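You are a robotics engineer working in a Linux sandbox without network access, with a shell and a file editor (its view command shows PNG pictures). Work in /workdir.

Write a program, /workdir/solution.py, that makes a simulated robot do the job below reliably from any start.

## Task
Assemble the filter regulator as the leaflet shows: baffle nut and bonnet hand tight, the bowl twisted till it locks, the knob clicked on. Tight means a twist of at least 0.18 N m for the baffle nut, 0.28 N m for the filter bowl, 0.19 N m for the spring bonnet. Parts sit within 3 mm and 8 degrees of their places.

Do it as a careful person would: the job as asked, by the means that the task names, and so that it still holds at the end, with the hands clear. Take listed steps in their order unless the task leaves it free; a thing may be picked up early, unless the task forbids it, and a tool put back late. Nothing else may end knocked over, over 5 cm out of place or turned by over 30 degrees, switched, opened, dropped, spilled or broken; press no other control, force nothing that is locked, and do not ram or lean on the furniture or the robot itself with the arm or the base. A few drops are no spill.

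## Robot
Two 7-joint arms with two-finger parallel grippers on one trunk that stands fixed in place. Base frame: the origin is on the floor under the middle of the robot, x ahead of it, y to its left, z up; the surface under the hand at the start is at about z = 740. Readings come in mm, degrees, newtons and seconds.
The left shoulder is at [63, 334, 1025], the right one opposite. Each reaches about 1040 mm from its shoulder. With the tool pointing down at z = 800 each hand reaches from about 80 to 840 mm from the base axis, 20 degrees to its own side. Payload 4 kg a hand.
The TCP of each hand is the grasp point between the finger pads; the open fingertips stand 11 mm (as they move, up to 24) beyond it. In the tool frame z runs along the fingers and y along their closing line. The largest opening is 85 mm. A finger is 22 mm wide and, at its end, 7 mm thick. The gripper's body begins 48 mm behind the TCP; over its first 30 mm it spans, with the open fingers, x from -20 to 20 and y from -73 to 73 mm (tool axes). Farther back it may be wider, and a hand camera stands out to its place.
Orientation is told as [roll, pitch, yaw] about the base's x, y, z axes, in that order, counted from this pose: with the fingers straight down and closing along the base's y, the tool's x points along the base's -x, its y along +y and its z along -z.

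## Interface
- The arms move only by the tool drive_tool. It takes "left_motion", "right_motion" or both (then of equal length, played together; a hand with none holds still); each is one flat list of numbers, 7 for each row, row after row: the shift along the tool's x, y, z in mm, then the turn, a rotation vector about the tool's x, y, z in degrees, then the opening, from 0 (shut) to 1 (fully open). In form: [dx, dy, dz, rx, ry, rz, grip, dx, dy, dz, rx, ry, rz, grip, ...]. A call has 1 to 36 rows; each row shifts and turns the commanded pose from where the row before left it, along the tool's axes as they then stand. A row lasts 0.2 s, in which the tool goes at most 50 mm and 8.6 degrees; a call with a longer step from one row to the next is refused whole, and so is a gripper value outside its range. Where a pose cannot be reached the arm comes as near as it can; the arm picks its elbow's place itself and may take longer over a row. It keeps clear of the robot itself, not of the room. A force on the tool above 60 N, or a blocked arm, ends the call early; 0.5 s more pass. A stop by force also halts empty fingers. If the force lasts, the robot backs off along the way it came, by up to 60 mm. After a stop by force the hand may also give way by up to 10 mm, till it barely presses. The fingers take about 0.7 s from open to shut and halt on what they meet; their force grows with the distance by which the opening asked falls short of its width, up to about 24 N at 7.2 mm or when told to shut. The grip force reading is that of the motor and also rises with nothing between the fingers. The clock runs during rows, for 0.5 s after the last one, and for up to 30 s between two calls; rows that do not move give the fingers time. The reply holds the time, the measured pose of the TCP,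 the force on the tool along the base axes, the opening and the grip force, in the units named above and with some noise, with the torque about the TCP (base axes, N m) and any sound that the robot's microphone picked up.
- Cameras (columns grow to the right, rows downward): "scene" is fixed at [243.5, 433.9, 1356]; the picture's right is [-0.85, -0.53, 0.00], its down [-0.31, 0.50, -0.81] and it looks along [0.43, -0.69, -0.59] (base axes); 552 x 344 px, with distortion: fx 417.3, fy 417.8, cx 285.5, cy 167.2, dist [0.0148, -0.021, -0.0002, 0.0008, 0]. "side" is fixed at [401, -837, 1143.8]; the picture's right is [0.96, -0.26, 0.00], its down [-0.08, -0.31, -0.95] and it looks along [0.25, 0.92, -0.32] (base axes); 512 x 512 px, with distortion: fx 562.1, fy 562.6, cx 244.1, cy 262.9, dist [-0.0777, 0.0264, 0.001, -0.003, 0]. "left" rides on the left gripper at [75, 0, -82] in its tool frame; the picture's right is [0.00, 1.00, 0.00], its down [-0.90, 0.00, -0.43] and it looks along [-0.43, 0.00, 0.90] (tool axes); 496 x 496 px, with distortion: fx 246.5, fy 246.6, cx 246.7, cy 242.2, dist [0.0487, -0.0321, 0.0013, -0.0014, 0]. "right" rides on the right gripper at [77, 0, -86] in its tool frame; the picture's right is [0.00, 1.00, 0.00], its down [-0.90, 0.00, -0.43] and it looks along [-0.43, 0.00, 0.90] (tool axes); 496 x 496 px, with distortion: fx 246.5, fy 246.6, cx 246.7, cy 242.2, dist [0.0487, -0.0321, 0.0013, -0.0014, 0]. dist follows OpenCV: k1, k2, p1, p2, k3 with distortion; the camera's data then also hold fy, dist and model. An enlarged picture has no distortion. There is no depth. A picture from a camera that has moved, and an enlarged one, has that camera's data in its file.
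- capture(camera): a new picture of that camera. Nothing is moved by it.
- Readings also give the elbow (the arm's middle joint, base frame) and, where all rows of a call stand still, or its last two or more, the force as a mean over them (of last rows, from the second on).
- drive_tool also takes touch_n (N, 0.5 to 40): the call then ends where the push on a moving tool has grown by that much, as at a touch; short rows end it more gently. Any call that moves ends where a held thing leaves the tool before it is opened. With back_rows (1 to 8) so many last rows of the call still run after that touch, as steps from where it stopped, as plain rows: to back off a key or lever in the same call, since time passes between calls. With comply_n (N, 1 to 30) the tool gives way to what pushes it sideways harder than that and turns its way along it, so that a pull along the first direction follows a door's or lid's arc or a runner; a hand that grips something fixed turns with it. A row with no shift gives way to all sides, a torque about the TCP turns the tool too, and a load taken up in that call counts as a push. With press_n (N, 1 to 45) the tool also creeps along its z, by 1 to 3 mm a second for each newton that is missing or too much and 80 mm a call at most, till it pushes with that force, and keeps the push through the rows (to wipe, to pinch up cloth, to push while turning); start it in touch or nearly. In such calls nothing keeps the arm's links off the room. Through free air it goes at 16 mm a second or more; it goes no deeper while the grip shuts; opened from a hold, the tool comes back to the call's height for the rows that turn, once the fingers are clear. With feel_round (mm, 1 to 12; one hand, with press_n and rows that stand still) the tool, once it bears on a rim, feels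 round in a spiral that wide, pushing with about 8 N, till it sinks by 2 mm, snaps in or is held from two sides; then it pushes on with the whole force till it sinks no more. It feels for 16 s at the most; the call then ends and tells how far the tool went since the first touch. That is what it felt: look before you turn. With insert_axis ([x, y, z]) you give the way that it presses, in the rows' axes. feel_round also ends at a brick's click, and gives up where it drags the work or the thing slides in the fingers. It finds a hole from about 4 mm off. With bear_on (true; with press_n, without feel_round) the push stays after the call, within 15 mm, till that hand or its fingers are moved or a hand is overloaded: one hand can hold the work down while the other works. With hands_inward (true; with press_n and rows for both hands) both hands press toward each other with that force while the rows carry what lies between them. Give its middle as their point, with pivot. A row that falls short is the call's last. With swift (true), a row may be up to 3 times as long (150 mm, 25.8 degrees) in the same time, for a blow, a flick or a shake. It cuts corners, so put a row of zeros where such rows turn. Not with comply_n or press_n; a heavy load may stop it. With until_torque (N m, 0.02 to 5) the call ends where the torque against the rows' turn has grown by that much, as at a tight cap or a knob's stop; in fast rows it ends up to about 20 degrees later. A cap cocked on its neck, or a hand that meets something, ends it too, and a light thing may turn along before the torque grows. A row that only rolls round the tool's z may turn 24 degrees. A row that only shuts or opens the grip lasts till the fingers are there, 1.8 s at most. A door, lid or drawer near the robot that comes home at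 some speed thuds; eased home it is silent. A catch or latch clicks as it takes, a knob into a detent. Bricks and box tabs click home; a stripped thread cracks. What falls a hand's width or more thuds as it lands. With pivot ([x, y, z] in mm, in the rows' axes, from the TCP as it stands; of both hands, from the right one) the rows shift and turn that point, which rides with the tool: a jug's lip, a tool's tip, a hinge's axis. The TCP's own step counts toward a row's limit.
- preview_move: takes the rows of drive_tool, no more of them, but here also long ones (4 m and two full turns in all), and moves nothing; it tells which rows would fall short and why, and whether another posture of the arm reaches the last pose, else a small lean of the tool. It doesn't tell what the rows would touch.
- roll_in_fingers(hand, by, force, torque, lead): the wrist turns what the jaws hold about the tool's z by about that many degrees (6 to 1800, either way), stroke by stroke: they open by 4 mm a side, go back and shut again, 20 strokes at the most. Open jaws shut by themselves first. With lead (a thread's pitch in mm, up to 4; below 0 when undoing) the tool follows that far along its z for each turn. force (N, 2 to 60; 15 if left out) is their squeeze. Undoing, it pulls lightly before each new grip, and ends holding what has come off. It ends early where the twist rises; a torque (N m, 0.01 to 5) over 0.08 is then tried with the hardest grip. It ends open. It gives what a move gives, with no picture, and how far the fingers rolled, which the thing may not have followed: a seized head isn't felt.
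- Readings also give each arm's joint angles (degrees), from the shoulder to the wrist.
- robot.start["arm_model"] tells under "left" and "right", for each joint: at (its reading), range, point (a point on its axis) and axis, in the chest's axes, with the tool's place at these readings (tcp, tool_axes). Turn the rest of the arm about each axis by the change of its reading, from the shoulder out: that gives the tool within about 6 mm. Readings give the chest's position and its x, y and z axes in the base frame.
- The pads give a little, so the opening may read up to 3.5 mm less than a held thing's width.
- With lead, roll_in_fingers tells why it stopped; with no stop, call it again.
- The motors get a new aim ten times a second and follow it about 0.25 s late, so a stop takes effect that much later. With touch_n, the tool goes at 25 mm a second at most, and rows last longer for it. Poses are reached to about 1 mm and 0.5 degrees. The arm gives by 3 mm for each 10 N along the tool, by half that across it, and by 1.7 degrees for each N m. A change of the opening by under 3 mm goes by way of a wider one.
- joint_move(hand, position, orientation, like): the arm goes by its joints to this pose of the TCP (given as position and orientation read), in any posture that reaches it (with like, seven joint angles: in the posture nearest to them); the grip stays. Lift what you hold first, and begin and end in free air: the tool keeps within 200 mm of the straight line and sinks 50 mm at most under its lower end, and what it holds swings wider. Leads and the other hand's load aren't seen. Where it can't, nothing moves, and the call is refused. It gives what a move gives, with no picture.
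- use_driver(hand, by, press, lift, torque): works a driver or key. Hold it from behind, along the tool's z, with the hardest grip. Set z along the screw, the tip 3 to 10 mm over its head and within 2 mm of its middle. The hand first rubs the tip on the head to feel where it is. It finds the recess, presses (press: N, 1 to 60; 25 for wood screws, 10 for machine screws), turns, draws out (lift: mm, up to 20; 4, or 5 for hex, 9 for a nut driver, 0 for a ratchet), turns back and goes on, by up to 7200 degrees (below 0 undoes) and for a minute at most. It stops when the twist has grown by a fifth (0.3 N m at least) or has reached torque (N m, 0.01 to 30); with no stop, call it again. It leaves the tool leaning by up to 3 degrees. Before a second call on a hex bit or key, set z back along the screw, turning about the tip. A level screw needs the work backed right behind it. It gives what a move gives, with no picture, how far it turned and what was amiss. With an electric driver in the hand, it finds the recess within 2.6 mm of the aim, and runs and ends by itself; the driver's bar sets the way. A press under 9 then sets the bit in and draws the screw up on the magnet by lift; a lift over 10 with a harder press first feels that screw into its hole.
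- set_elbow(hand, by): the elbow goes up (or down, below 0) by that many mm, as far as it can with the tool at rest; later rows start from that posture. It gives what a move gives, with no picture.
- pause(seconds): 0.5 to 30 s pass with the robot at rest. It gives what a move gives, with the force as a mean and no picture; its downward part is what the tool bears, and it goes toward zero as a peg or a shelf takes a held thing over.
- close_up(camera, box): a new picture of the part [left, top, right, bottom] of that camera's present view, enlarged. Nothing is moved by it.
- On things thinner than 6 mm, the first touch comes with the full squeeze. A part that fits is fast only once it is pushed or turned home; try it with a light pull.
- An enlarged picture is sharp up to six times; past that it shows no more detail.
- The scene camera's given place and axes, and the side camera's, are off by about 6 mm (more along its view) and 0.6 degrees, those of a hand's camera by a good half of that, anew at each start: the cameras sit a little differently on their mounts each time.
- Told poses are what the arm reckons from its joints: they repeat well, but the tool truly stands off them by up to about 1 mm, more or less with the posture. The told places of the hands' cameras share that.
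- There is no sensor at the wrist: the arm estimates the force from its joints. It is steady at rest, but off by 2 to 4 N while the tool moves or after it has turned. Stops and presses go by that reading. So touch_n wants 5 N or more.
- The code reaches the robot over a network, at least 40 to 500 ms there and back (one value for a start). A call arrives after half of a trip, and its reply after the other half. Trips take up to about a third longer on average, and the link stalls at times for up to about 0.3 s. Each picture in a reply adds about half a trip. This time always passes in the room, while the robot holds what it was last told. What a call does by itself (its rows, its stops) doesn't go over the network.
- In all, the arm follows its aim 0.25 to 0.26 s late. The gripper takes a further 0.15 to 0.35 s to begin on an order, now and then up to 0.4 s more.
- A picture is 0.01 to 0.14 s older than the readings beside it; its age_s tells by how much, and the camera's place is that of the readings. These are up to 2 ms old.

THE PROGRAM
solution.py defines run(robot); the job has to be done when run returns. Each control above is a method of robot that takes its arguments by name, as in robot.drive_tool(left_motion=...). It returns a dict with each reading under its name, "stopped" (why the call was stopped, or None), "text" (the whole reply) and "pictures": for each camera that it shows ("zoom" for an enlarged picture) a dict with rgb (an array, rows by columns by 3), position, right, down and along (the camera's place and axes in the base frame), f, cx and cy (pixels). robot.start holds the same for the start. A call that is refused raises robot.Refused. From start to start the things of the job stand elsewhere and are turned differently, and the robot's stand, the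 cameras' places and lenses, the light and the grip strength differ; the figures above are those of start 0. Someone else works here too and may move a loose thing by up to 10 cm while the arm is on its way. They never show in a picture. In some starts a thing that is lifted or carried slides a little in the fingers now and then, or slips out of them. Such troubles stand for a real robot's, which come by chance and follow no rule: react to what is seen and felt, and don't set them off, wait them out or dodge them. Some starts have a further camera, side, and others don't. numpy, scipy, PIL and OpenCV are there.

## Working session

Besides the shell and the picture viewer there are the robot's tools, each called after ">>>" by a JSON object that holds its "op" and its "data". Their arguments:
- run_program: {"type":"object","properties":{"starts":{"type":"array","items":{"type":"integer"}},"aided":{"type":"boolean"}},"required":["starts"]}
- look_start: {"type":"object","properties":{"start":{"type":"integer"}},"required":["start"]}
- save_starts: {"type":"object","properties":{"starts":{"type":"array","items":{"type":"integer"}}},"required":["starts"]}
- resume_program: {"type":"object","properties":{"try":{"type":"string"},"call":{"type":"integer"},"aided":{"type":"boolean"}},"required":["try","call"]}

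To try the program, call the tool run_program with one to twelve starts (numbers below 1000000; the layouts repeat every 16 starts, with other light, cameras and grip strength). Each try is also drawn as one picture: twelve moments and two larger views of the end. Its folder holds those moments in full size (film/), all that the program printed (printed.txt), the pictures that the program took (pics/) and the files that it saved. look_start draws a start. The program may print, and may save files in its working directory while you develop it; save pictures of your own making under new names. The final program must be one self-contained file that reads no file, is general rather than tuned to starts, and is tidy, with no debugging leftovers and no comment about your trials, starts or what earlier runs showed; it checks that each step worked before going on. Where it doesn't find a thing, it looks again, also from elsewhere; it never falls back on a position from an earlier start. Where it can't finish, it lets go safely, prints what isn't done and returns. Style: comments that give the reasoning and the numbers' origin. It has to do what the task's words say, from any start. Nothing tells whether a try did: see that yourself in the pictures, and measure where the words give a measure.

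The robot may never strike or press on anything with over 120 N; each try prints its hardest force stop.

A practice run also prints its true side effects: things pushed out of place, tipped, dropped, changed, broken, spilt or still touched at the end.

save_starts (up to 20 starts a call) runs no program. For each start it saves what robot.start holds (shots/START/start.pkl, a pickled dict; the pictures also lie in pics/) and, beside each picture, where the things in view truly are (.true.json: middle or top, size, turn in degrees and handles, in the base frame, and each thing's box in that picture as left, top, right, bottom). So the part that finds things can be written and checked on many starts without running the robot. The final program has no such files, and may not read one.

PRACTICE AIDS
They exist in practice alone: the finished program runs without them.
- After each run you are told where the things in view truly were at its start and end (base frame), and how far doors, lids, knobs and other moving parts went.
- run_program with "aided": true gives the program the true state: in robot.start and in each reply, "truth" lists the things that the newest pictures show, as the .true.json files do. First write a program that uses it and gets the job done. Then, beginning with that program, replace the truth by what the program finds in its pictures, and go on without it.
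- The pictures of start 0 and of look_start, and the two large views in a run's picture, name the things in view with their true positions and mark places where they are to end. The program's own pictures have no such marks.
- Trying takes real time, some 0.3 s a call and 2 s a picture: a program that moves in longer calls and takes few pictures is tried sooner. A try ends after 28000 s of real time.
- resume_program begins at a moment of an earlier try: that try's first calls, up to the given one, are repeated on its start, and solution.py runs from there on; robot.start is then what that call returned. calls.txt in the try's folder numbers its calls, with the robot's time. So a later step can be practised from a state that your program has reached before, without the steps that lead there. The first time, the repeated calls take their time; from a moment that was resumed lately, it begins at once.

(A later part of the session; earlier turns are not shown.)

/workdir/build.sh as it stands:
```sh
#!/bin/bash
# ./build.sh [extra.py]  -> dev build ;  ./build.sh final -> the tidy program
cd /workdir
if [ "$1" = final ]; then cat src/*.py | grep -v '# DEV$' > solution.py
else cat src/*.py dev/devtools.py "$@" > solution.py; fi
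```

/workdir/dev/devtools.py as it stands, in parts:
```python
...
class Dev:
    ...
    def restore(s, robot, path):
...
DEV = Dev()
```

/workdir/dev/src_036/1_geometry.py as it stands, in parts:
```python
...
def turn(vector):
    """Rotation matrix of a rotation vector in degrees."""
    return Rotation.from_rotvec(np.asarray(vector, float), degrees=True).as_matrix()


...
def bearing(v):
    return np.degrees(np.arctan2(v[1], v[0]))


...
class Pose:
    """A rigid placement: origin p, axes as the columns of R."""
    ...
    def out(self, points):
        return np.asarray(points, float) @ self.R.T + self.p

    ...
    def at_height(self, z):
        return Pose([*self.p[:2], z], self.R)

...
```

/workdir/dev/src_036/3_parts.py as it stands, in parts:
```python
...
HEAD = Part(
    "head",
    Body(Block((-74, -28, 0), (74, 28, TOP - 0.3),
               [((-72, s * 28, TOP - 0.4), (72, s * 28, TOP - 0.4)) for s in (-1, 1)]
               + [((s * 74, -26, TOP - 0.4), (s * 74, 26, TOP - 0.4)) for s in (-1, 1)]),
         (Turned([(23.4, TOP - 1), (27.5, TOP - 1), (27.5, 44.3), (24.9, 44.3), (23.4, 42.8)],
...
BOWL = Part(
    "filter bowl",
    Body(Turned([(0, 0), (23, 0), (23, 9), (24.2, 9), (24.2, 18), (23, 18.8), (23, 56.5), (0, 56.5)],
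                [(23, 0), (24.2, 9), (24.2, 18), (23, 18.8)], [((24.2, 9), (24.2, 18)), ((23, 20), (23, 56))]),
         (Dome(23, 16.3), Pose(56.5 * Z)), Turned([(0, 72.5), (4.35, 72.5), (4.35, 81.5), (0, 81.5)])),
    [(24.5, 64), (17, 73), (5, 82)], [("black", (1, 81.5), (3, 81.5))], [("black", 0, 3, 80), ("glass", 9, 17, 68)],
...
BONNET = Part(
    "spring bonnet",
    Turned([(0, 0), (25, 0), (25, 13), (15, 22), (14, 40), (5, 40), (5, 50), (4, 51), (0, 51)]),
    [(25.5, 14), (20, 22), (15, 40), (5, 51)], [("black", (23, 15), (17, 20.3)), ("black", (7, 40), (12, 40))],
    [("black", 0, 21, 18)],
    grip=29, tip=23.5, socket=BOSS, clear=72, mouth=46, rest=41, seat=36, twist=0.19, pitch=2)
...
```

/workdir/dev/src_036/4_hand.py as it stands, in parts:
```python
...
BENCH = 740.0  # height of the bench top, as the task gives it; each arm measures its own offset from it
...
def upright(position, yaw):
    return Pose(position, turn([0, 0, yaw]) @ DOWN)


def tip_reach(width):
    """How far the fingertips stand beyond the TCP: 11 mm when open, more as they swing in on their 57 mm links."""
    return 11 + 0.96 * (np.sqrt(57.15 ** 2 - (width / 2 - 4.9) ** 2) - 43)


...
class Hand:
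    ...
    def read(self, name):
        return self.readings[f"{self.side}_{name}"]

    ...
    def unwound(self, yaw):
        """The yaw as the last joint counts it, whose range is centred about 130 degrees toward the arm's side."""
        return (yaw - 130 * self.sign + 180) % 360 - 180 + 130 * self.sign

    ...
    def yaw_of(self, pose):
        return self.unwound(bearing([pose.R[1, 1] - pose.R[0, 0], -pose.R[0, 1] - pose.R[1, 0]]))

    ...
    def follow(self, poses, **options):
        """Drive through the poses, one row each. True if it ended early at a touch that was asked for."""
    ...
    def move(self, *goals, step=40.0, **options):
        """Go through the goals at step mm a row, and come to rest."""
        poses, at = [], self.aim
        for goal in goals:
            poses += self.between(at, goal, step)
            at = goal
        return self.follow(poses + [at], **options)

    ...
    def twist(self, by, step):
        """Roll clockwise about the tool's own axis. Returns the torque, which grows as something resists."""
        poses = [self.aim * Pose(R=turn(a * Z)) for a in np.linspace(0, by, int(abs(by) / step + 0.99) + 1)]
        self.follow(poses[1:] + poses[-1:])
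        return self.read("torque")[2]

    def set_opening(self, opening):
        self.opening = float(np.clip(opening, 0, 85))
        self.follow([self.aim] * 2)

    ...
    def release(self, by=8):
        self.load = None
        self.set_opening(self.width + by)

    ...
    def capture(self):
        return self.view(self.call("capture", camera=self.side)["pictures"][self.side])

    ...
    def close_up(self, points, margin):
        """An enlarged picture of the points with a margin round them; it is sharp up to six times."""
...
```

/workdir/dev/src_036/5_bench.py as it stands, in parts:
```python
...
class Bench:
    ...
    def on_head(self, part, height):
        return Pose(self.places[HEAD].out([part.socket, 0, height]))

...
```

```bash
cd /workdir; cat src/5_bench.py; python3 dev/sm.py runs/037_start1{32,33,35,37,38,40,42,43} | grep -E "==|nut|bowl" | cut -c1-420
```

```text
# ---------------------------------------------------------------- finding things on the bench

CELL = 1.5  # a survey picture shows about that much in a pixel; the map covers the bench as far as the arms reach
MAP = np.stack(np.meshgrid(np.arange(380, 880, CELL), np.arange(-480, 480, CELL), BENCH, indexing="ij"), -1)[:, :, 0]
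OPEN = 38  # the room round a spot where a part may be put down: the widest one and a finger beside it
FOUND = 0.25  # of the quality of a fit: the thing itself gives 0.3 to 0.9, anything else next to nothing


def cell_of(P):
    cells = np.round((np.asarray(P)[..., :2] - MAP[0, 0, :2]) / CELL).astype(int)
    return tuple(np.moveaxis(np.clip(cells, 0, np.array(MAP.shape[:2]) - 1), -1, 0))


def from_above(view, paint, height):
    """A map of how much a level plane at that height above the bench looks like the paint."""
    uv = view.project(MAP + height * Z)
    return sample(likeness(view.tint, paint), uv) * view.within(uv)


def averaged(image, stencil, reach):
    """The map's mean under a stencil, which tells of points within reach whether they belong to it."""
    points = grid(CELL, reach, reach)
    kernel = stencil(points).astype(np.float32).reshape(round(len(points) ** 0.5), -1)
    return np.maximum(cv2.filter2D(image, -1, kernel / kernel.sum()), 0)


def ringed(image, inner, outer):
    return averaged(image, lambda P: abs(across(P) - (inner + outer) / 2) <= (outer - inner + CELL) / 2, outer + CELL)


def peaks(score):
    cells = np.argwhere((score == maximum_filter(score, 15)) & (score > 0.02))
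    return sorted(map(tuple, cells), key=lambda cell: -score[cell])[:12]


def hunches(view, part):
    """Where the part may stand, as (score, pose): its colours in their pattern, with bench top around them."""
    bare = from_above(view, "bench", 0)
    if not part.oblong:
        signs = [ringed(from_above(view, paint, z), inner, outer) for paint, inner, outer, z in part.signs]
        score = np.prod(signs, 0) ** (1 / len(signs)) * ringed(bare, part.radius + 5, part.radius + 14)
        return [(score[cell], Pose(MAP[cell])) for cell in peaks(score)]
    maps, scores, yaws = [from_above(view, sign[0], sign[3]) for sign in part.signs], [], np.arange(0, 360, 10)
    for yaw in yaws:
        def beyond(P, low, high, half):
            return (np.abs(P @ turn(yaw * Z)[:2, :2] - [(low + high) / 2, 0]) - [(high - low) / 2, half]).max(1)
        signs = [averaged(image, lambda P: beyond(P, low, high, half) < CELL / 2, part.radius)
                 for image, (_, low, high, _, half) in zip(maps, part.signs)]
        outline = part.columns[:, 0].min(), part.columns[:, 0].max(), part.columns[:, 2].max()
        scores.append(np.prod(signs, 0) ** (1 / len(signs))
                      * averaged(bare, lambda P: abs(beyond(P, *outline) - 20) < 12, part.radius + 40))
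    score, best = np.max(scores, 0), np.argmax(scores, 0)
    return [(score[cell], Pose(MAP[cell], turn(yaws[best[cell]] * Z))) for cell in peaks(score)]


def yaws_to_try(part, count):
    """Turns either way of a guess, in steps that move the ends of an oblong thing by 1.3 mm."""
    return np.arange(-count, count + 1) * np.degrees(2.6 / np.ptp(part.columns[:, 0])) if part.oblong else (0,)


def clearance(points, columns):
    """How far each point stays from the columns (x, y, radius, top), beside or above them."""
    points = points[:, None]
    gaps = np.maximum(across(points[..., :2] - columns[:, :2]) - columns[:, 2], points[..., 2] - columns[:, 3])
    return gaps.min(1, initial=999)


def columns_of(things):
    return np.vstack([np.zeros((0, 4))] + [
        np.c_[pose.out(part.columns[:, :3] * [1, 1, 0])[:, :2], part.columns[:, 2], pose.p[2] + part.columns[:, 3]]
        for part, pose in things.items()])


class Bench:
    """What is known of the things of the job: where they stand, and which are on the head."""

    def __init__(self):
        self.places = {}  # of the head and the loose parts
        self.fitted = {}  # the parts on the head, with the height of their feet
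        self.room = None  # a map of the distance to the nearest edge, painted line or thing of another job
        self.open = None  # a map of where things may be put down
        self.failed = []  # the grips that were in use at a mishap

    def on_head(self, part, height):
        return Pose(self.places[HEAD].out([part.socket, 0, height]))

    def things(self, *but):
        """Every known thing with its pose; leaving out the head leaves out what is on it."""
        things = {part: pose for part, pose in self.places.items() if part not in but}
        if HEAD in things:
            things.update({part: self.on_head(part, z) for part, z in self.fitted.items() if part not in but})
        return things

    def measure(self, hand, part, guess, view=None, others=(), **freedom):
        """Fit a thing to a close-up. Returns its pose and a quality, from its outline and its colours."""
        view = view or hand.close_up(guess.out(part.skin), 12)
        others = [*others, *hand.in_view(part)] + [
            (other.shape, pose) for other, pose in self.things(part).items() if across(pose.p - guess.p) < 160]
        shape = part.shape
        if part is HEAD:  # what is on it hides its own edges, and stands in for them
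            shape = Body(shape, *[(other.shape, Pose([other.socket, 0, z])) for other, z in self.fitted.items()])
        pose, quality = fit(view, shape, guess, others, **freedom)
        if part.patches:
            quality *= paint_match(view, part, pose, others) ** 0.5 / part.faint
        DEV.fit(part, view, shape, pose, others, quality, guess)  # DEV
        return pose, quality

    def confirm(self, hand, part, view=None, others=()):
        """Measure a thing where it was last seen. It is forgotten if it is no longer there."""
        yaws = yaws_to_try(part, 4 if view is None else 0)  # a picture taken for another purpose shows too little
        pose, quality = self.measure(hand, part, self.places[part], view, others, reach=(6, 6, 0), yaws=yaws)
        if quality < FOUND:
            del self.places[part]
            raise Mishap(f"the {part.name} is not where it was")
        self.places[part] = pose
        return pose

    def seek(self, views, part):
        """Look closely at the likeliest places for a thing, in the views of both hands: (quality, thing, pose)."""
        known = self.things(part)
        solids, columns = [(other.shape, pose) for other, pose in known.items()], columns_of(known)
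        leads = [(score, hand, pose) for hand, view in views.items() for score, pose in hunches(view, part)
                 if clearance(pose.p[None], columns)[0] > 0
                 and in_sight(view, view.eye, pose.out([0.8 * part.height * Z]), solids)[0]]
        if part is not part.standing:  # nothing that lies beyond the work space is taken for one of ours
            beyond = cv2.distanceTransform(np.uint8(~self.open), cv2.DIST_L2, 5) * CELL - OPEN
            leads = [lead for lead in leads if beyond[cell_of(lead[2].p)] < 20]
        best = (0, part, None)
        for _, hand, guess in sorted(leads, key=lambda lead: -lead[0])[:5]:
            view = hand.close_up(guess.out(part.skin), 25 if part is HEAD else 12)
            for flip in (0, 180)[:1 + part.oblong]:  # the map tells its line only roughly, and not which end is which
                pose, quality = self.measure(hand, part, guess.nudged([0, 0, 0, 0, 0, flip]), view,
                                             reach=(13, 13, 0), yaws=yaws_to_try(part, 10))
                best = max(best, (quality, part, pose), key=lambda found: found[0])
            if best[0] > 1.6 * FOUND:
                break
        return best

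    def credit(self, found):
        """Whether a part stands or lies is told by the plain match; each failed grip counts against a reading."""
        quality, thing, _ = found
        return quality * thing.faint * 0.8 ** sum(grip.part is thing for grip in self.failed)

    def knows(self, part):
        return any(thing.standing is part for thing in self.places)

    def survey(self, views, parts):
        """Check the known places and seek the rest; large things first, as they rule out places for the small."""
        for part, place in list(self.places.items()):
            try:
                self.confirm(min(views, key=lambda hand: across(hand.pose.p - place.p)), part)
            except Mishap:
                pass
        for part in sorted(parts, key=lambda part: (part is not HEAD, part is POPPET)):
            if not self.knows(part):
                finds = [self.seek(views, part)]
                if self.open is not None and self.credit(finds[0]) < 1.6 * FOUND:
                    finds += [self.seek(views, fallen) for fallen in FALLEN if fallen.standing is part]
                quality, thing, pose = max(finds, key=lambda found: (found[0] > FOUND, self.credit(found)))
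                if quality > FOUND:
                    self.places[thing] = pose
        self.map_room(views.values())

    def map_room(self, views):
        """The work space is the bare bench top, with what the job's own things hide of it."""
        usable = np.zeros(MAP.shape[:2], np.uint8)
        for view in views:
            usable |= ringed(from_above(view, "bench", 0), 0, 2) > 0.25
        for x, y, radius, top in columns_of(self.things()):
            foot = np.array([x, y, BENCH])
            eye = min((view.eye.p for view in views), key=lambda eye: across(eye - foot))
            shade = eye + (foot - eye) * (eye[2] - BENCH) / (eye[2] - top)
            ends = [tuple(int(v) for v in cell_of(point))[::-1] for point in (foot, shade)]
            cv2.line(usable, *ends, 1, int(2 * (1.2 * radius + 8) / CELL))
        self.room = cv2.distanceTransform(np.pad(usable, 1), cv2.DIST_L2, 5)[1:-1, 1:-1] * CELL
        # Of the open stretches the widest is this job's; the others lie beyond the painted line.
        _, areas = cv2.connectedComponents((self.room > OPEN).astype(np.uint8))
        self.open = areas == areas.flat[np.argmax(self.room)]


== runs/037_start132
136 set on baffle nut left H[-0.3,-0.1,-0.0].51 FOOT 82.77 I[0.0,-0.01,82.81] I[-0.01,0.11,82.94] R540 R540 R540 R366s .4 .26 .46 .26 .37 .32 .33 .33 .22 .18 .37 .32 .33 .3 .31 -.01 -.04 I[-0.0,0.08,76.99]
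250 set on filter bowl left H[0.6,-0.4,0.0].56 H[-0.0,-0.0,0.0].51 FOOT 37.31 I[-0.0,0.01,38.29] I[-0.0,0.03,38.26] .65 .71 I[-0.0,0.03,37.84]
== runs/037_start133
110 set on baffle nut left
129 !!  the baffle nut slipped out of the fingers I[0.0,-0.04,77.12]
144 !!  the baffle nut does not show in its place on the head
149 set on baffle nut left H[0.3,0.1,-0.0].38 FOOT 82.87 I[0.02,-0.03,82.66] I[-0.0,-0.04,82.73] R540 R540 R540 R377s .02 .24 .37 .36 .49 .35 .43 .34 .24 .17 .34 .28 .27 .14 .09 -.01 .2 I[-0.0,-0.04,76.68]
263 set on filter bowl left H[0.4,-0.1,0.0].54 H[0.0,0.0,0.0].52 FOOT 37.19 I[0.0,-0.07,38.27] I[-0.0,-0.07,38.21] .35 .29 .29 .29 .29 .31 .21 .31 .18 .36 .23 .23 .21 .17 .2 .14 .37 .4 .33 .36 .3 .51 .4 .5 .36 .41 .25 .21 .39 .28 .18 .33 I[-0.0,-0.07,37.23]
== runs/037_start135
2 shift filter bowl right lean 0
136 set on baffle nut left HSLID(0.43)[0.0,-0.2,1.5].48 FOOT 82.56 I[-0.0,0.17,82.55] I[-0.0,-0.05,82.63] R540 R540 R540 R357s .18 .08 .12 .23 -.06 -.12 .23 .37 .62 .34 .38 .55 .42 .66 I[-0.0,-0.04,76.65]
247 set on filter bowl right H[0.5,0.1,0.0].61 H[0.0,0.0,0.0].55 FOOT 44.78 FEEL275 FOOT 36.98 I[-0.0,-0.06,38.18] I[-0.0,-0.06,38.18] .92 .84 I[-0.0,-0.08,37.16]
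== runs/037_start137
111 set on baffle nut right
124 !!  the baffle nut is not where it was
128 shift baffle nut left lean 0
152 set on baffle nut right H[0.1,0.1,-0.0].32 FOOT 82.89 I[-0.03,-0.03,82.59] I[-0.0,-0.03,82.72] R540 R540 R540 R368s .43 .43 .5 .67 I[-0.0,-0.02,76.59]
254 set on filter bowl right H[0.3,0.2,0.0].48 H[-0.0,0.1,0.0].49 FOOT 37.19 I[-0.0,-0.04,38.18] I[-0.0,-0.03,38.19] .9 1.07 I[-0.0,-0.03,37.82]
== runs/037_start138
2 shift baffle nut left lean 0
137 set on baffle nut left H[-0.4,0.0,-0.0].41 FOOT 82.87 I[0.0,0.01,82.97] I[0.0,0.06,82.95] R540 R540 R540 R353s .24 .22 .05 .14 .19 .43 .51 I[0.0,0.05,76.92]
241 set on filter bowl left H[0.3,-0.2,-0.0].57 H[-0.0,-0.0,-0.0].53 FOOT 37.18 I[0.0,0.02,38.33] I[0.0,0.01,38.29] .86 .9 I[0.0,0.01,37.85]
== runs/037_start140
111 set on baffle nut left H[-0.1,0.1,-0.0].46 FOOT 82.97 I[-0.0,-0.03,82.64] I[-0.0,0.1,82.84] R540 R540 R540 R366s .19 .34 .29 .37 .27 .05 .14 .39 .28 .33 .55 .5 I[-0.0,0.12,76.88]
221 set on filter bowl right H[0.6,-0.0,0.0].55 H[0.0,0.1,0.0].53 FOOT 37.21 I[-0.0,0.04,38.23] I[-0.0,0.06,38.24] .87 .87 I[-0.0,0.03,37.23]
== runs/037_start142
111 set on baffle nut left H[-0.4,0.0,-0.0].52 FOOT 82.67 I[0.0,-0.03,82.57] I[0.0,-0.05,82.63] R540 R540 R540 R364s .27 .15 .11 .06 .21 .28 .34 .29 .49 .5 I[0.0,-0.05,76.6]
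219 set on filter bowl left H[-0.5,-0.5,-0.0].37 H[-0.0,0.0,-0.0].36 FOOT 39.16 FEEL247 FOOT 39.36 HSLID(0.29)[0.0,0.3,1.5].38 FOOT 38.86 I[0.0,-0.06,38.15] I[0.0,-0.07,38.08] .89 .9 I[0.0,-0.05,37.69]
== runs/037_start143
110 set on baffle nut left H[0.1,0.0,-0.0].47 FOOT 82.68 I[0.0,-0.03,82.66] I[0.0,-0.02,82.85] R540 R540 R540 R369s .1 .17 -.14 .06 .22 .21 .35 .35 .41 .41 .46 .52 I[0.0,-0.03,76.74]
219 set on filter bowl left H[0.4,-0.0,0.0].55 H[-0.0,-0.0,0.0].52 FOOT 37.09 I[-0.0,0.01,38.3] I[-0.0,0.01,38.27] .33 .25 .37 .39 .41 .38 .49 .39 .33 .56 .64 I[0.0,-0.01,37.19]
```

```bash
cd /workdir; cat > dev/x_bon.py <<'EOF'


def run(robot):
    job = DEV.restore(robot, STATE)
    for h in job.hands: h.aim = h.pose
    head = job.bench.places[HEAD]
    worker, holder = job.hands if BONNET.socket * head.R[1, 0] > 0 else job.hands[::-1]
    holder.opening = 0; worker.opening = 62
    def truth():
        worker.close_up(np.vstack([job.bench.on_head(BONNET, 36).out(BONNET.skin), head.out(HEAD.skin)]), 5)
        t, u = DEV.truth['spring bonnet'], DEV.truth['regulator head']
        return t['yaw'], u['yaw'], t['centre'], t['foot_top_z']
    xy = worker.aim.p.copy()
    worker.move(worker.aim.at_height(870))
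    print(truth(), DEV.truth['spring bonnet'])
    away = worker.unwound(bearing(-head.R[:, 0]))
    print('away', away)
    yaw0 = away + 40
    worker.move(upright(worker.aim.p, yaw0))
    z = BENCH + 36 + 3 + tip_reach(50)
    print(worker.move(worker.aim.at_height(z), step=5, touch_n=8))
    def tw(by):
        poses = [worker.aim * Pose(R=turn(by * Z))] * 4
        worker.follow(poses)
        return worker.read('torque')[2]
    worker.twist(6, 6)
    idle = [tw(3) for _ in range(10)]
    print('idle', idle)
    worker.twist(-36, 18); worker.twist(6, 6)
    worker.set_opening(0)
    print('width', worker.width, worker.read('grip_force'), worker.read('torque'))
    for i in range(20):
        T = tw(1.5) - np.mean(idle)
        print(i, round(worker.yaw_of(worker.pose), 1), round(T, 2), truth())
        if T > 0.7: break
    worker.release(); print(worker.read('torque'), truth())
    worker.twist(-4, 6); base = worker.read('torque')[2]; worker.set_opening(0)
    for i in range(25):
        T = tw(-1.5) - base
        print('back', i, round(worker.yaw_of(worker.pose), 1), round(T, 2), truth())
EOF
echo "STATE='/workdir/runs/037_start133/s0554.pkl'" > dev/x_cfg.py; ./build.sh dev/x_bon.py dev/x_cfg.py; python3 -c "import solution"
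```

```text
(no output)
```

>>> {"op": "resume_program", "data": {"try": "037_start133", "call": 652, "aided": true}}

```text
start 133: the program ran to its end; ended at 1307 s after 112 calls; force stops 0; side effects: fr head is still touched; fr bonnet is still touched; picture: runs/038_start133/film.png
truly, at the start (base frame, mm): regulator head middle [657.0, 8.0, 783.0], turned -87.0 degrees; swirl ring middle [609.0, 138.0, 746.0], turned 47.0 degrees; filter element middle [622.0, 254.0, 756.0], turned -154.0 degrees; valve poppet middle [759.0, 91.0, 749.0], turned 70.0 degrees; diaphragm middle [547.0, 43.0, 748.0], turned -104.0 degrees; range spring middle [514.0, -133.0, 756.0], turned -36.0 degrees; baffle nut middle [725.0, 265.0, 745.0], turned -46.0 degrees; filter bowl middle [531.0, 174.0, 781.0], turned -157.0 degrees; spring bonnet middle [665.0, -175.0, 765.0], turned 7.0 degrees; setting knob middle [538.0, -25.0, 751.0], turned -17.0 degrees; switching valve middle [545.0, -448.0, 773.0], turned -90.0 degrees; switching valve middle [633.0, -448.0, 773.0], turned -90.0 degrees; switching valve middle [545.0, -512.0, 773.0], turned -90.0 degrees; coil spring middle [538.0, 400.0, 747.0], turned 120.0 degrees; cylinder cap middle [614.0, 366.0, 744.0], turned -55.0 degrees; switching valve middle [633.0, -512.0, 773.0], turned -90.0 degrees
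truly, at the end (base frame, mm): regulator head middle [653.0, 9.0, 783.0], turned -87.0 degrees; swirl ring middle [650.0, 50.0, 782.0], turned 34.0 degrees; filter element middle [650.0, 48.0, 801.0], turned -153.0 degrees; valve poppet middle [654.0, -30.0, 767.0], turned 41.0 degrees; diaphragm middle [655.0, -30.0, 784.0], turned -134.0 degrees; range spring middle [655.0, -30.0, 796.0], turned -61.0 degrees; baffle nut middle [651.0, 49.0, 822.0], turned -59.0 degrees; filter bowl middle [651.0, 49.0, 817.0], turned 113.0 degrees; spring bonnet middle [655.0, -31.0, 802.0], turned -97.0 degrees; setting knob middle [538.0, -25.0, 751.0], turned -17.0 degrees; regulator leaflet middle [896.0, 59.0, 873.0], turned -91.0 degrees; cylinder cap middle [614.0, 366.0, 744.0], turned -55.0 degrees; cylinder cap middle [692.0, 366.0, 744.0], turned 15.0 degrees; coil spring middle [538.0, 400.0, 747.0], turned 120.0 degrees; cylinder cap middle [688.0, 438.0, 744.0], turned -20.0 degrees; cylinder cap middle [610.0, 438.0, 744.0], turned -90.0 degrees
 (-132.0, -87.0, [655.0, -31.0, 802.0], [776.0, 827.0])
13 -253.0 0.3 (-132.0, -87.0, [655.0, -31.0, 802.0], [776.0, 827.0])
14 -254.5 0.3 (-132.0, -87.0, [655.0, -31.0, 802.0], [776.0, 827.0])
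15 -255.5 0.48 (-132.0, -87.0, [655.0, -31.0, 802.0], [776.0, 827.0])
16 -257.0 0.36 (-132.0, -87.0, [655.0, -31.0, 802.0], [776.0, 827.0])
17 -258.5 0.36 (-132.0, -87.0, [655.0, -31.0, 802.0], [776.0, 827.0])
18 -260.1 0.42 (-132.0, -87.0, [655.0, -31.0, 802.0], [776.0, 827.0])
19 -261.7 0.38 (-132.0, -87.0, [655.0, -31.0, 802.0], [776.0, 827.0])
[-0.32, -0.01, 0.09] (-132.0, -87.0, [655.0, -31.0, 802.0], [776.0, 827.0])
back 0 -257.5 -0.13 (-131.0, -87.0, [656.0, -31.0, 802.0], [776.0, 827.0])
back 1 -256.0 -0.25 (-131.0, -87.0, [656.0, -31.0, 802.0], [776.0, 827.0])
back 2 -254.4 -0.3 (-130.0, -87.0, [656.0, -31.0, 802.0], [776.0, 827.0])
back 3 -253.1 -0.36 (-129.0, -87.0, [656.0, -31.0, 802.0], [776.0, 827.0])
back 4 -251.8 -0.4 (-127.0, -87.0, [656.0, -31.0, 802.0], [776.0, 827.0])
back 5 -249.9 -0.37 (-125.0, -87.0, [656.0, -31.0, 802.0], [776.0, 827.0])
back 6 -248.4 -0.37 (-124.0, -87.0, [656.0, -31.0, 802.0], [776.0, 827.0])
back 7 -246.9 -0.35 (-122.0, -87.0, [656.0, -31.0, 802.0], [776.0, 827.0])
back 8 -245.3 -0.3 (-121.0, -87.0, [656.0, -31.0, 802.0], [776.0, 827.0])
back 9 -244.0 -0.28 (-120.0, -87.0, [656.0, -31.0, 802.0], [776.0, 827.0])
back 10 -242.6 -0.31 (-118.0, -87.0, [656.0, -31.0, 802.0], [776.0, 827.0])
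back 11 -240.9 -0.16 (-116.0, -87.0, [656.0, -31.0, 802.0], [776.0, 827.0])
back 12 -239.2 -0.12 (-115.0, -87.0, [656.0, -31.0, 802.0], [776.0, 827.0])
back 13 -238.0 -0.12 (-114.0, -87.0, [656.0, -31.0, 802.0], [776.0, 827.0])
back 14 -236.3 -0.11 (-112.0, -87.0, [655.0, -31.0, 802.0], [776.0, 827.0])
back 15 -234.5 -0.04 (-110.0, -87.0, [655.0, -31.0, 802.0], [776.0, 827.0])
back 16 -233.2 -0.09 (-109.0, -87.0, [655.0, -31.0, 802.0], [776.0, 827.0])
back 17 -231.7 -0.05 (-107.0, -87.0, [655.0, -31.0, 802.0], [776.0, 827.0])
back 18 -230.0 -0.08 (-106.0, -87.0, [655.0, -31.0, 802.0], [776.0, 827.0])
back 19 -228.5 0.19 (-104.0, -87.0, [655.0, -31.0, 802.0], [776.0, 827.0])
back 20 -227.0 0.11 (-103.0, -87.0, [655.0, -31.0, 802.0], [776.0, 827.0])
back 21 -225.5 0.07 (-101.0, -87.0, [655.0, -31.0, 802.0], [776.0, 827.0])
back 22 -224.0 0.12 (-100.0, -87.0, [655.0, -31.0, 802.0], [776.0, 827.0])
back 23 -222.7 0.01 (-98.0, -87.0, [655.0, -31.0, 802.0], [776.0, 827.0])
back 24 -221.2 -0.02 (-97.0, -87.0, [655.0, -31.0, 802.0], [776.0, 827.0])
```

```bash
cd /workdir; head -20 runs/038_start133/printed.txt | cut -c1-600; cut -c1-200 runs/038_start133/calls.log | sed -n 1,45p
```

```text
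(-124.0, -87.0, [656.0, -31.0, 802.0], [776.0, 827.0]) {'name': 'spring bonnet', 'centre': [656.0, -31.0, 802.0], 'size': [51.0, 51.0, 51.0], 'yaw': -124.0, 'tilt': 0, 'foot_top_z': [776.0, 827.0]}
away -266.4934370490741
False
idle [0.08, 0.12, 0.13, 0.13, 0.24, 0.11, 0.12, 0.14, 0.02, 0.16]
width 50.4 20.9 [-0.13, 0.17, 0.2]
0 -233.5 0.3 (-125.0, -87.0, [655.0, -31.0, 802.0], [776.0, 827.0])
1 -235.0 0.32 (-126.0, -87.0, [655.0, -31.0, 802.0], [776.0, 827.0])
2 -236.4 0.38 (-128.0, -87.0, [655.0, -31.0, 802.0], [776.0, 827.0])
3 -237.9 0.36 (-129.0, -87.0, [655.0, -31.0, 802.0], [776.0, 827.0])
4 -239.3 0.38 (-131.0, -87.0, [655.0, -31.0, 802.0], [776.0, 827.0])
5 -240.8 0.3 (-132.0, -87.0, [655.0, -31.0, 802.0], [776.0, 827.0])
6 -242.5 0.34 (-132.0, -87.0, [655.0, -31.0, 802.0], [776.0, 827.0])
7 -243.7 0.22 (-132.0, -87.0, [655.0, -31.0, 802.0], [776.0, 827.0])
8 -245.6 0.42 (-132.0, -87.0, [655.0, -31.0, 802.0], [776.0, 827.0])
9 -246.8 0.34 (-132.0, -87.0, [655.0, -31.0, 802.0], [776.0, 827.0])
10 -248.4 0.18 (-132.0, -87.0, [655.0, -31.0, 802.0], [776.0, 827.0])
11 -250.0 0.22 (-132.0, -87.0, [655.0, -31.0, 802.0], [776.0, 827.0])
12 -251.7 0.2 (-132.0, -87.0, [655.0, -31.0, 802.0], [776.0, 827.0])
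13 -253.0 0.3 (-132.0, -87.0, [655.0, -31.0, 802.0], [776.0, 827.0])
14 -254.5 0.3 (-132.0, -87.0, [655.0, -31.0, 802.0], [776.0, 827.0])
555 1208.2  right: 3 [654.2 -30.5 870.9] yaw -150.2 j -14 j3 -50 F [3.0 -0.5 -1.6] T 0.16 w 62.0 
557 1211.3  right: 12 [654.0 -30.3 871.1] yaw 133.7 j -87 j3 -39 F [2.1 -1.7 -3.0] T 0.05 w 62.4 
558 1215.1  right: 16 touch_n: 8 [654.1 -30.8 799.6] yaw 133.8 j -89 j3 -38 F [0.6 0.8 2.2] T 0.11 w 62.0 
559 1216.0  right: 2 [654.2 -30.6 799.6] yaw 127.5 j -95 j3 -37 F [-1.1 0.4 1.4] T 0.05 w 62.0 
560 1217.4  right: 4 [654.2 -30.7 799.7] yaw 124.6 j -97 j3 -36 F [-0.1 -0.5 1.7] T 0.08 w 62.4 
561 1218.8  right: 4 [654.0 -31.0 800.2] yaw 121.5 j -100 j3 -35 F [-0.9 1.0 1.1] T 0.12 w 62.4 
562 1220.2  right: 4 [654.2 -31.2 800.0] yaw 118.8 j -103 j3 -35 F [0.2 1.2 1.7] T 0.13 w 62.4 
563 1221.5  right: 4 [653.8 -30.7 799.4] yaw 115.6 j -106 j3 -34 F [-0.8 1.9 0.6] T 0.13 w 62.4 
564 1222.9  right: 4 [654.7 -30.5 800.1] yaw 112.5 j -109 j3 -34 F [0.4 -0.1 2.5] T 0.24 w 62.4 
565 1224.3  right: 4 [654.7 -30.8 799.9] yaw 109.5 j -111 j3 -33 F [-0.2 1.3 1.2] T 0.11 w 62.4 
566 1225.7  right: 4 [654.5 -30.7 800.1] yaw 106.4 j -115 j3 -34 F [0.0 0.3 1.1] T 0.12 w 62.4 
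567 1227.0  right: 4 [654.5 -30.7 800.1] yaw 103.5 j -117 j3 -33 F [0.0 0.2 1.7] T 0.14 w 62.4 
568 1228.4  right: 4 [654.5 -30.9 799.8] yaw 100.8 j -120 j3 -33 F [-1.6 0.3 0.8] T 0.02 w 62.4 
569 1229.8  right: 4 [654.2 -31.0 799.4] yaw 97.6 j -123 j3 -32 F [-0.4 0.6 2.6] T 0.16 w 62.4 
570 1231.1  right: 3 [654.3 -30.7 799.9] yaw 133.6 j -96 j3 -57 F [0.4 0.5 0.8] T 0.17 w 62.4 
571 1232.1  right: 2 [654.2 -31.0 799.7] yaw 127.8 j -101 j3 -56 F [0.3 -0.2 0.9] T 0.15 w 62.4 
572 1234.1  right: 2 [654.8 -30.6 800.3] yaw 127.6 j -101 j3 -56 F [3.1 1.9 1.6] T 0.2 w 50.4 g 21 
573 1235.5  right: 4 [654.7 -30.6 800.3] yaw 126.5 j -102 j3 -56 F [1.1 1.2 2.1] T 0.42 w 50.4 g 21 
575 1237.0  right: 4 [654.7 -30.5 800.3] yaw 125.0 j -104 j3 -55 F [1.5 1.2 0.6] T 0.45 w 50.4 g 21 
577 1238.5  right: 4 [654.7 -30.5 800.3] yaw 123.6 j -105 j3 -55 F [-0.8 0.2 0.0] T 0.51 w 50.4 g 21 
579 1240.0  right: 4 [654.7 -30.5 800.2] yaw 122.1 j -106 j3 -55 F [-0.3 -0.1 1.1] T 0.48 w 50.4 g 21 
581 1241.5  right: 4 [654.6 -30.5 800.2] yaw 120.7 j -108 j3 -54 F [0.2 0.7 1.9] T 0.5 w 50.4 g 21 
583 1243.1  right: 4 [654.6 -30.4 800.2] yaw 119.2 j -109 j3 -54 F [-0.1 0.3 1.1] T 0.43 w 50.4 g 21 
585 1244.7  right: 4 [654.6 -30.6 800.2] yaw 117.5 j -111 j3 -54 F [-0.7 3.5 1.6] T 0.47 w 50.4 g 21 
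587 1246.2  right: 4 [654.8 -31.1 800.2] yaw 116.3 j -112 j3 -54 F [0.1 1.5 0.6] T 0.34 w 50.4 g 20 
589 1247.7  right: 4 [654.7 -30.9 800.2] yaw 114.4 j -114 j3 -53 F [0.9 1.7 0.9] T 0.54 w 50.4 g 20 
591 1249.2  right: 4 [654.7 -30.9 800.2] yaw 113.2 j -115 j3 -53 F [0.1 1.5 2.4] T 0.47 w 50.4 g 21 
593 1250.8  right: 4 [654.7 -30.9 800.1] yaw 111.6 j -116 j3 -53 F [-0.3 2.4 2.4] T 0.31 w 50.4 g 21 
595 1252.3  right: 4 [654.6 -30.7 800.1] yaw 110.0 j -118 j3 -54 F [-0.8 0.7 3.0] T 0.35 w 50.4 g 21 
597 1253.8  right: 4 [654.7 -31.1 800.1] yaw 108.3 j -120 j3 -54 F [-0.1 0.4 2.4] T 0.33 w 50.0 g 21 
599 1255.5  right: 4 [654.6 -30.7 800.1] yaw 107.0 j -121 j3 -54 F [-0.9 1.3 0.4] T 0.43 w 50.0 g 20 
601 1257.0  right: 4 [654.5 -30.5 800.2] yaw 105.5 j -123 j3 -53 F [0.2 1.8 1.5] T 0.43 w 49.6 g 19 
603 1258.5  right: 4 [654.4 -30.2 800.1] yaw 104.5 j -124 j3 -53 F [0.4 2.7 2.4] T 0.61 w 49.6 g 20 
605 1260.0  right: 4 [654.5 -30.8 800.1] yaw 103.0 j -125 j3 -53 F [-0.1 2.2 3.0] T 0.48 w 49.6 g 20 
607 1261.5  right: 4 [654.4 -31.0 800.1] yaw 101.5 j -126 j3 -52 F [0.0 0.3 1.3] T 0.49 w 50.0 g 20 
609 1263.0  right: 4 [654.1 -30.7 799.9] yaw 99.9 j -128 j3 -52 F [0.1 2.3 1.6] T 0.54 w 50.0 g 20 
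611 1264.5  right: 4 [654.1 -31.1 799.9] yaw 98.3 j -130 j3 -52 F [-0.4 1.5 1.0] T 0.51 w 50.4 g 20 
613 1266.0  right: 2 [654.1 -31.1 799.9] yaw 97.8 j -130 j3 -52 F [0.6 2.2 1.3] T 0.09 w 58.4 
615 1267.1  right: 2 [654.0 -31.0 799.5] yaw 101.4 j -126 j3 -52 F [0.5 0.8 0.8] T 0.14 w 58.4 
616 1269.0  right: 2 [654.7 -30.6 800.2] yaw 101.4 j -126 j3 -52 F [1.2 1.7 1.4] T 0.14 w 50.0 g 21 
617 1270.4  right: 4 [655.1 -31.0 800.2] yaw 102.5 j -125 j3 -52 F [1.2 1.2 1.7] T 0.01 w 50.0 g 21 
619 1271.9  right: 4 [655.3 -31.6 800.4] yaw 104.0 j -124 j3 -52 F [3.0 2.0 2.3] T -0.11 w 49.6 g 20 
621 1273.4  right: 4 [655.3 -31.5 800.4] yaw 105.6 j -122 j3 -52 F [2.6 0.3 2.3] T -0.16 w 49.6 g 20 
623 1274.9  right: 4 [655.3 -31.5 800.4] yaw 106.9 j -121 j3 -52 F [3.4 0.1 2.1] T -0.22 w 49.6 g 20 
625 1276.5  right: 4 [655.3 -31.5 800.4] yaw 108.2 j -120 j3 -53 F [2.9 0.7 2.4] T -0.26 w 49.6 g 21 
```

```bash
cd /workdir; for d in runs/037_start*; do echo -n "$d "; grep -oE "w (5[456]\.[0-9]) g [0-9]+" $d/calls.log | awk '{s+=$4;n++} END{printf "head %.1f ", s/n}';  grep -E "right" $d/calls.log| grep -oE "w (2[89]\.[0-9]) g [0-9]+" | awk '{s+=$4;n++} END{printf "R-bonnet %.1f ", n?s/n:0}'; grep -E "left" $d/calls.log| grep -oE "w (2[89]\.[0-9]) g [0-9]+" | awk '{s+=$4;n++} END{printf "L-bonnet %.1f\n", n?s/n:0}'; done; grep -h heard runs/037_start13[23]/calls.log | cut -c1-300; awk '/STATE 293/,/STATE 390/' runs/037_start133/calls.log | cut -c1-150 | grep -v "# twist" | sed -n '14,26p;84,100p'
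```

```text
runs/037_start132 head 23.0 R-bonnet 22.6 L-bonnet 22.7
runs/037_start133 head 21.0 R-bonnet 20.7 L-bonnet 0.0
runs/037_start134 head 23.9 R-bonnet 23.9 L-bonnet 0.0
runs/037_start135 head 36.0 R-bonnet 35.9 L-bonnet 35.9
runs/037_start136 head 28.0 R-bonnet 27.9 L-bonnet 0.0
runs/037_start137 head 44.4 R-bonnet 44.9 L-bonnet 44.8
runs/037_start138 head 28.9 R-bonnet 28.8 L-bonnet 0.0
runs/037_start139 head 26.9 R-bonnet 26.8 L-bonnet 0.0
runs/037_start140 head 32.0 R-bonnet 31.9 L-bonnet 31.9
runs/037_start141 head 40.9 R-bonnet 41.0 L-bonnet 40.7
runs/037_start142 head 40.7 R-bonnet 40.9 L-bonnet 0.0
runs/037_start143 head 21.7 R-bonnet 21.8 L-bonnet 0.0
575 1085.2  right: 12 touch_n: 6 [570.1 10.0 843.7] yaw -0.1 j 112 j3 -76 F [-0.2 0.8 4.8] T -0.01 w 32.5 g 23 heard: snap
680 1258.9  right: 12 touch_n: 6 [654.2 -30.1 844.6] yaw 0.0 j 130 j3 -66 F [0.7 1.3 -0.8] T 0.02 w 32.4 g 21 stopped: TOUCH row 11 heard: snap
   # fit 128 head [653.0, 11.9, 0.1] d [-2.5, 3.5, 0.0] yaw -86.3 q 0.57
308 600.2  right: 2 [659.2 -90.8 803.8] yaw -86.3 j 88 j3 -53 F [-0.3 -1.9 -1.1] T 0.05 w 80.4 
309 603.2  right: 12 touch_n: 10 [656.4 -51.9 765.3] yaw -86.3 j 88 j3 -52 F [-1.5 -0.9 1.9] T -0.24 w 80.4 
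310 605.2  right: 2 [657.0 -52.6 766.2] yaw -86.2 j 88 j3 -52 F [0.0 -1.0 2.9] T -0.36 w 56.0 g 22 
311 609.4  left: 14 [650.2 52.1 899.9] yaw 0.0 j 140 j3 -41 F [-1.2 0.8 -1.2] T 0.0 w 68.4 
312 610.7  left: 4 touch_n: 14 [650.4 52.0 888.7] yaw 0.0 j 139 j3 -41 F [0.4 -0.3 -0.6] T 0.07 w 68.4 
   # fit 129 head [653.6, 8.2, 0.1] d [0.6, -3.6, -0.0] yaw -86.3 q 0.66
   # fit 130 filter bowl [651.9, 48.0, 36.1] d [0.9, -0.1, 0.0] q 0.45
   # fit 131 filter bowl [651.6, 48.0, 37.1] d [0.7, -0.1, -0.0] q 0.46
   # inspect [-0.0, -0.07, 38.21]
314 618.0  left: 28 [650.6 51.9 889.1] yaw -159.8 j -47 j3 -4 F [0.5 -3.3 1.4] T 0.46 w 68.4 
315 619.5  left: 2 [650.9 48.0 888.8] yaw -159.8 j -47 j3 -4 F [1.1 -3.5 0.9] T 0.48 w 58.4 
316 622.9  left: 14 touch_n: 8 [651.1 48.5 826.8] yaw -159.8 j -47 j3 -3 F [-0.5 0.8 0.3] T 0.04 w 58.4 
374 690.6  left: 2 [651.8 49.7 827.4] yaw 74.9 j 92 j3 28 F [2.2 4.2 0.1] T 0.33 w 45.6 g 21 
375 691.5  left: 2 [651.4 48.2 827.7] yaw 71.5 j 95 j3 27 F [2.4 1.7 -0.1] T 0.19 w 45.6 g 21 
376 692.5  left: 2 [651.8 49.4 827.9] yaw 68.7 j 98 j3 26 F [1.1 3.9 1.6] T 0.24 w 45.6 g 21 
377 693.5  left: 2 [651.4 48.1 827.5] yaw 65.7 j 100 j3 25 F [2.0 1.6 1.9] T 0.08 w 45.6 g 21 
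378 694.4  left: 2 [652.0 49.1 827.7] yaw 62.6 j 104 j3 26 F [1.9 2.4 1.5] T 0.04 w 45.2 g 21 
379 695.4  left: 2 [652.5 49.9 827.8] yaw 59.7 j 106 j3 26 F [2.6 3.6 1.4] T 0.22 w 45.6 g 21 
380 696.4  left: 2 [651.9 48.8 827.9] yaw 56.8 j 109 j3 25 F [1.4 1.7 1.0] T 0.11 w 45.6 g 21 
381 697.4  left: 2 [651.2 47.9 827.7] yaw 53.5 j 112 j3 24 F [2.1 1.0 -1.5] T 0.01 w 45.6 g 20 
382 698.4  left: 2 [651.8 48.7 827.5] yaw 50.9 j 114 j3 23 F [1.6 2.4 -1.2] T 0.16 w 45.2 g 21 
383 699.8  left: 2 [651.4 48.7 827.1] yaw 49.9 j 115 j3 23 F [-0.1 1.8 -1.5] T -0.28 w 53.6 
384 701.9  left: 8 [651.0 48.1 889.6] yaw 49.9 j 114 j3 23 F [-0.7 2.2 -1.5] T -0.25 w 53.6 
385 704.1  left: 8 [650.9 52.2 889.5] yaw 0.0 j 160 j3 13 F [-0.5 3.4 -0.6] T -0.51 w 67.6 
   # fit 132 head [653.7, 7.9, 0.1] d [0.1, -0.3, -0.0] yaw -86.3 q 0.73
   # fit 133 filter bowl [651.7, 47.7, 36.1] d [0.7, -0.1, 0.0] q 0.47
   # fit 134 filter bowl [651.6, 47.7, 37.1] d [0.5, -0.1, -0.0] q 0.46
   # inspect [-0.0, -0.07, 37.23]
387 706.2  left: 2 [650.2 52.2 900.1] yaw 0.1 j 160 j3 13 F [-0.8 2.3 0.1] T -0.6 w 67.6 
```

```bash
cd /workdir; cat > dev/x_bowl.py <<'EOF'


def run(robot):
    job = DEV.restore(robot, STATE)
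    for h in job.hands: h.aim = h.pose
    head = job.bench.places[HEAD]
    worker, holder = job.hands if BOWL.socket * head.R[1, 0] > 0 else job.hands[::-1]
    holder.opening = 0; worker.opening = 54
    def truth():
        worker.capture()
        t, u = DEV.truth['filter bowl'], DEV.truth['regulator head']
        return t['yaw'], u['yaw'], t['foot_top_z']
    def tw(by):
        worker.follow([worker.aim * Pose(R=turn(by * Z))] * 3)
        return worker.read('torque')[2]
    print(truth())
    worker.twist(-6, 6)
    idle = [tw(-4) for _ in range(10)]
    print('idle', idle)
    worker.twist(46, 18); worker.twist(-6, 6)
    worker.set_opening(0)
    for i in range(20):
        T = tw(-1.5) - np.mean(idle)
        print('back', round(worker.yaw_of(worker.pose), 1), round(T, 2), truth())
    for i in range(26):
        T = tw(1.5) - np.mean(idle)
        print('on', round(worker.yaw_of(worker.pose), 1), round(T, 2), truth())
EOF
echo "STATE='/workdir/runs/037_start133/s0293.pkl'" > dev/x_cfg.py; ./build.sh dev/x_bowl.py dev/x_cfg.py; python3 -c "import solution"
```

```text
(no output)
```

>>> {"op": "resume_program", "data": {"try": "037_start133", "call": 383, "aided": true}}

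```text
start 133: the program ran to its end; ended at 777 s after 107 calls; force stops 0; side effects: fr head is still touched; fr bowl is still touched; picture: runs/039_start133/film.png
truly, at the start (base frame, mm): regulator head middle [657.0, 8.0, 783.0], turned -87.0 degrees; swirl ring middle [609.0, 138.0, 746.0], turned 47.0 degrees; filter element middle [622.0, 254.0, 756.0], turned -154.0 degrees; valve poppet middle [759.0, 91.0, 749.0], turned 70.0 degrees; diaphragm middle [547.0, 43.0, 748.0], turned -104.0 degrees; range spring middle [514.0, -133.0, 756.0], turned -36.0 degrees; baffle nut middle [725.0, 265.0, 745.0], turned -46.0 degrees; filter bowl middle [531.0, 174.0, 781.0], turned -157.0 degrees; spring bonnet middle [665.0, -175.0, 765.0], turned 7.0 degrees; setting knob middle [538.0, -25.0, 751.0], turned -17.0 degrees; switching valve middle [545.0, -448.0, 773.0], turned -90.0 degrees; switching valve middle [633.0, -448.0, 773.0], turned -90.0 degrees; switching valve middle [545.0, -512.0, 773.0], turned -90.0 degrees; coil spring middle [538.0, 400.0, 747.0], turned 120.0 degrees; cylinder cap middle [614.0, 366.0, 744.0], turned -55.0 degrees; switching valve middle [633.0, -512.0, 773.0], turned -90.0 degrees
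truly, at the end (base frame, mm): regulator head middle [654.0, 8.0, 784.0], turned -87.0 degrees; swirl ring middle [651.0, 49.0, 782.0], turned 34.0 degrees; filter element middle [651.0, 47.0, 801.0], turned -153.0 degrees; valve poppet middle [759.0, 91.0, 749.0], turned 70.0 degrees; diaphragm middle [547.0, 43.0, 748.0], turned -104.0 degrees; range spring middle [514.0, -133.0, 756.0], turned -36.0 degrees; baffle nut middle [652.0, 48.0, 822.0], turned -59.0 degrees; filter bowl middle [652.0, 48.0, 817.0], turned 113.0 degrees; spring bonnet middle [605.0, -194.0, 765.0], turned 7.0 degrees; setting knob middle [538.0, -25.0, 751.0], turned -17.0 degrees; regulator leaflet middle [896.0, 59.0, 873.0], turned -91.0 degrees; cylinder cap middle [614.0, 366.0, 744.0], turned -55.0 degrees; cylinder cap middle [692.0, 366.0, 744.0], turned 15.0 degrees; coil spring middle [538.0, 400.0, 747.0], turned 120.0 degrees; switching valve middle [633.0, -448.0, 773.0], turned -90.0 degrees; cylinder cap middle [688.0, 438.0, 744.0], turned -20.0 degrees
(113.0, -87.0, [776.0, 858.0])
idle [-0.15, -0.17, -0.21, -0.12, -0.2, -0.2, -0.18, -0.06, -0.11, -0.12]
back 57.0 -0.29 (114.0, -87.0, [776.0, 858.0])
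back 58.4 -0.34 (115.0, -86.0, [776.0, 858.0])
back 59.9 -0.3 (117.0, -86.0, [776.0, 858.0])
back 61.4 -0.3 (118.0, -86.0, [776.0, 858.0])
back 62.9 -0.28 (120.0, -86.0, [776.0, 858.0])
back 64.4 -0.25 (121.0, -86.0, [776.0, 858.0])
back 66.3 -0.36 (123.0, -86.0, [776.0, 858.0])
back 67.5 -0.24 (124.0, -86.0, [776.0, 858.0])
back 69.1 -0.16 (126.0, -86.0, [776.0, 858.0])
back 70.7 -0.24 (128.0, -86.0, [776.0, 858.0])
back 72.1 -0.22 (129.0, -86.0, [776.0, 858.0])
back 73.7 -0.14 (130.0, -86.0, [776.0, 858.0])
back 75.2 -0.09 (132.0, -86.0, [776.0, 858.0])
back 76.6 -0.07 (133.0, -86.0, [776.0, 858.0])
back 78.1 -0.03 (135.0, -86.0, [776.0, 858.0])
back 79.7 -0.11 (136.0, -86.0, [776.0, 858.0])
back 81.5 -0.06 (138.0, -86.0, [776.0, 858.0])
back 82.9 -0.08 (140.0, -86.0, [776.0, 859.0])
back 84.3 -0.05 (141.0, -86.0, [776.0, 859.0])
back 86.1 0.02 (143.0, -86.0, [777.0, 859.0])
on 84.6 0.05 (141.0, -86.0, [776.0, 859.0])
on 83.2 0.06 (140.0, -86.0, [776.0, 858.0])
on 81.9 0.1 (139.0, -86.0, [776.0, 858.0])
on 80.3 0.08 (137.0, -86.0, [776.0, 858.0])
on 78.9 0.1 (136.0, -86.0, [776.0, 858.0])
on 77.4 0.1 (134.0, -86.0, [776.0, 858.0])
on 75.9 0.07 (133.0, -86.0, [776.0, 858.0])
on 74.2 0.06 (131.0, -86.0, [776.0, 858.0])
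on 73.0 0.06 (130.0, -86.0, [776.0, 858.0])
on 71.3 0.11 (128.0, -87.0, [776.0, 858.0])
on 70.0 0.13 (127.0, -87.0, [776.0, 858.0])
on 68.4 0.12 (125.0, -87.0, [776.0, 858.0])
on 67.0 0.12 (124.0, -87.0, [776.0, 858.0])
on 65.5 0.16 (122.0, -87.0, [776.0, 858.0])
on 64.0 0.1 (121.0, -87.0, [776.0, 858.0])
on 62.6 0.11 (119.0, -87.0, [776.0, 858.0])
on 61.2 0.15 (118.0, -87.0, [776.0, 858.0])
on 59.7 0.13 (117.0, -87.0, [776.0, 858.0])
on 58.2 0.17 (115.0, -87.0, [776.0, 858.0])
on 56.6 0.07 (113.0, -87.0, [776.0, 858.0])
on 55.4 0.25 (113.0, -87.0, [776.0, 858.0])
on 54.0 0.23 (113.0, -87.0, [776.0, 858.0])
on 52.4 0.24 (113.0, -87.0, [776.0, 858.0])
on 50.7 0.11 (113.0, -87.0, [776.0, 858.0])
on 49.3 0.09 (113.0, -87.0, [776.0, 858.0])
on 47.9 0.16 (113.0, -87.0, [776.0, 858.0])
```

```bash
cd /workdir; head -30 $(ls -d runs/039_*)/printed.txt | cut -c1-200
```

```text
(113.0, -87.0, [776.0, 858.0])
idle [-0.15, -0.17, -0.21, -0.12, -0.2, -0.2, -0.18, -0.06, -0.11, -0.12]
back 57.0 -0.29 (114.0, -87.0, [776.0, 858.0])
back 58.4 -0.34 (115.0, -86.0, [776.0, 858.0])
back 59.9 -0.3 (117.0, -86.0, [776.0, 858.0])
back 61.4 -0.3 (118.0, -86.0, [776.0, 858.0])
back 62.9 -0.28 (120.0, -86.0, [776.0, 858.0])
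back 64.4 -0.25 (121.0, -86.0, [776.0, 858.0])
back 66.3 -0.36 (123.0, -86.0, [776.0, 858.0])
back 67.5 -0.24 (124.0, -86.0, [776.0, 858.0])
back 69.1 -0.16 (126.0, -86.0, [776.0, 858.0])
back 70.7 -0.24 (128.0, -86.0, [776.0, 858.0])
back 72.1 -0.22 (129.0, -86.0, [776.0, 858.0])
back 73.7 -0.14 (130.0, -86.0, [776.0, 858.0])
back 75.2 -0.09 (132.0, -86.0, [776.0, 858.0])
back 76.6 -0.07 (133.0, -86.0, [776.0, 858.0])
back 78.1 -0.03 (135.0, -86.0, [776.0, 858.0])
back 79.7 -0.11 (136.0, -86.0, [776.0, 858.0])
back 81.5 -0.06 (138.0, -86.0, [776.0, 858.0])
back 82.9 -0.08 (140.0, -86.0, [776.0, 859.0])
back 84.3 -0.05 (141.0, -86.0, [776.0, 859.0])
back 86.1 0.02 (143.0, -86.0, [777.0, 859.0])
on 84.6 0.05 (141.0, -86.0, [776.0, 859.0])
on 83.2 0.06 (140.0, -86.0, [776.0, 858.0])
on 81.9 0.1 (139.0, -86.0, [776.0, 858.0])
on 80.3 0.08 (137.0, -86.0, [776.0, 858.0])
on 78.9 0.1 (136.0, -86.0, [776.0, 858.0])
on 77.4 0.1 (134.0, -86.0, [776.0, 858.0])
on 75.9 0.07 (133.0, -86.0, [776.0, 858.0])
on 74.2 0.06 (131.0, -86.0, [776.0, 858.0])
```

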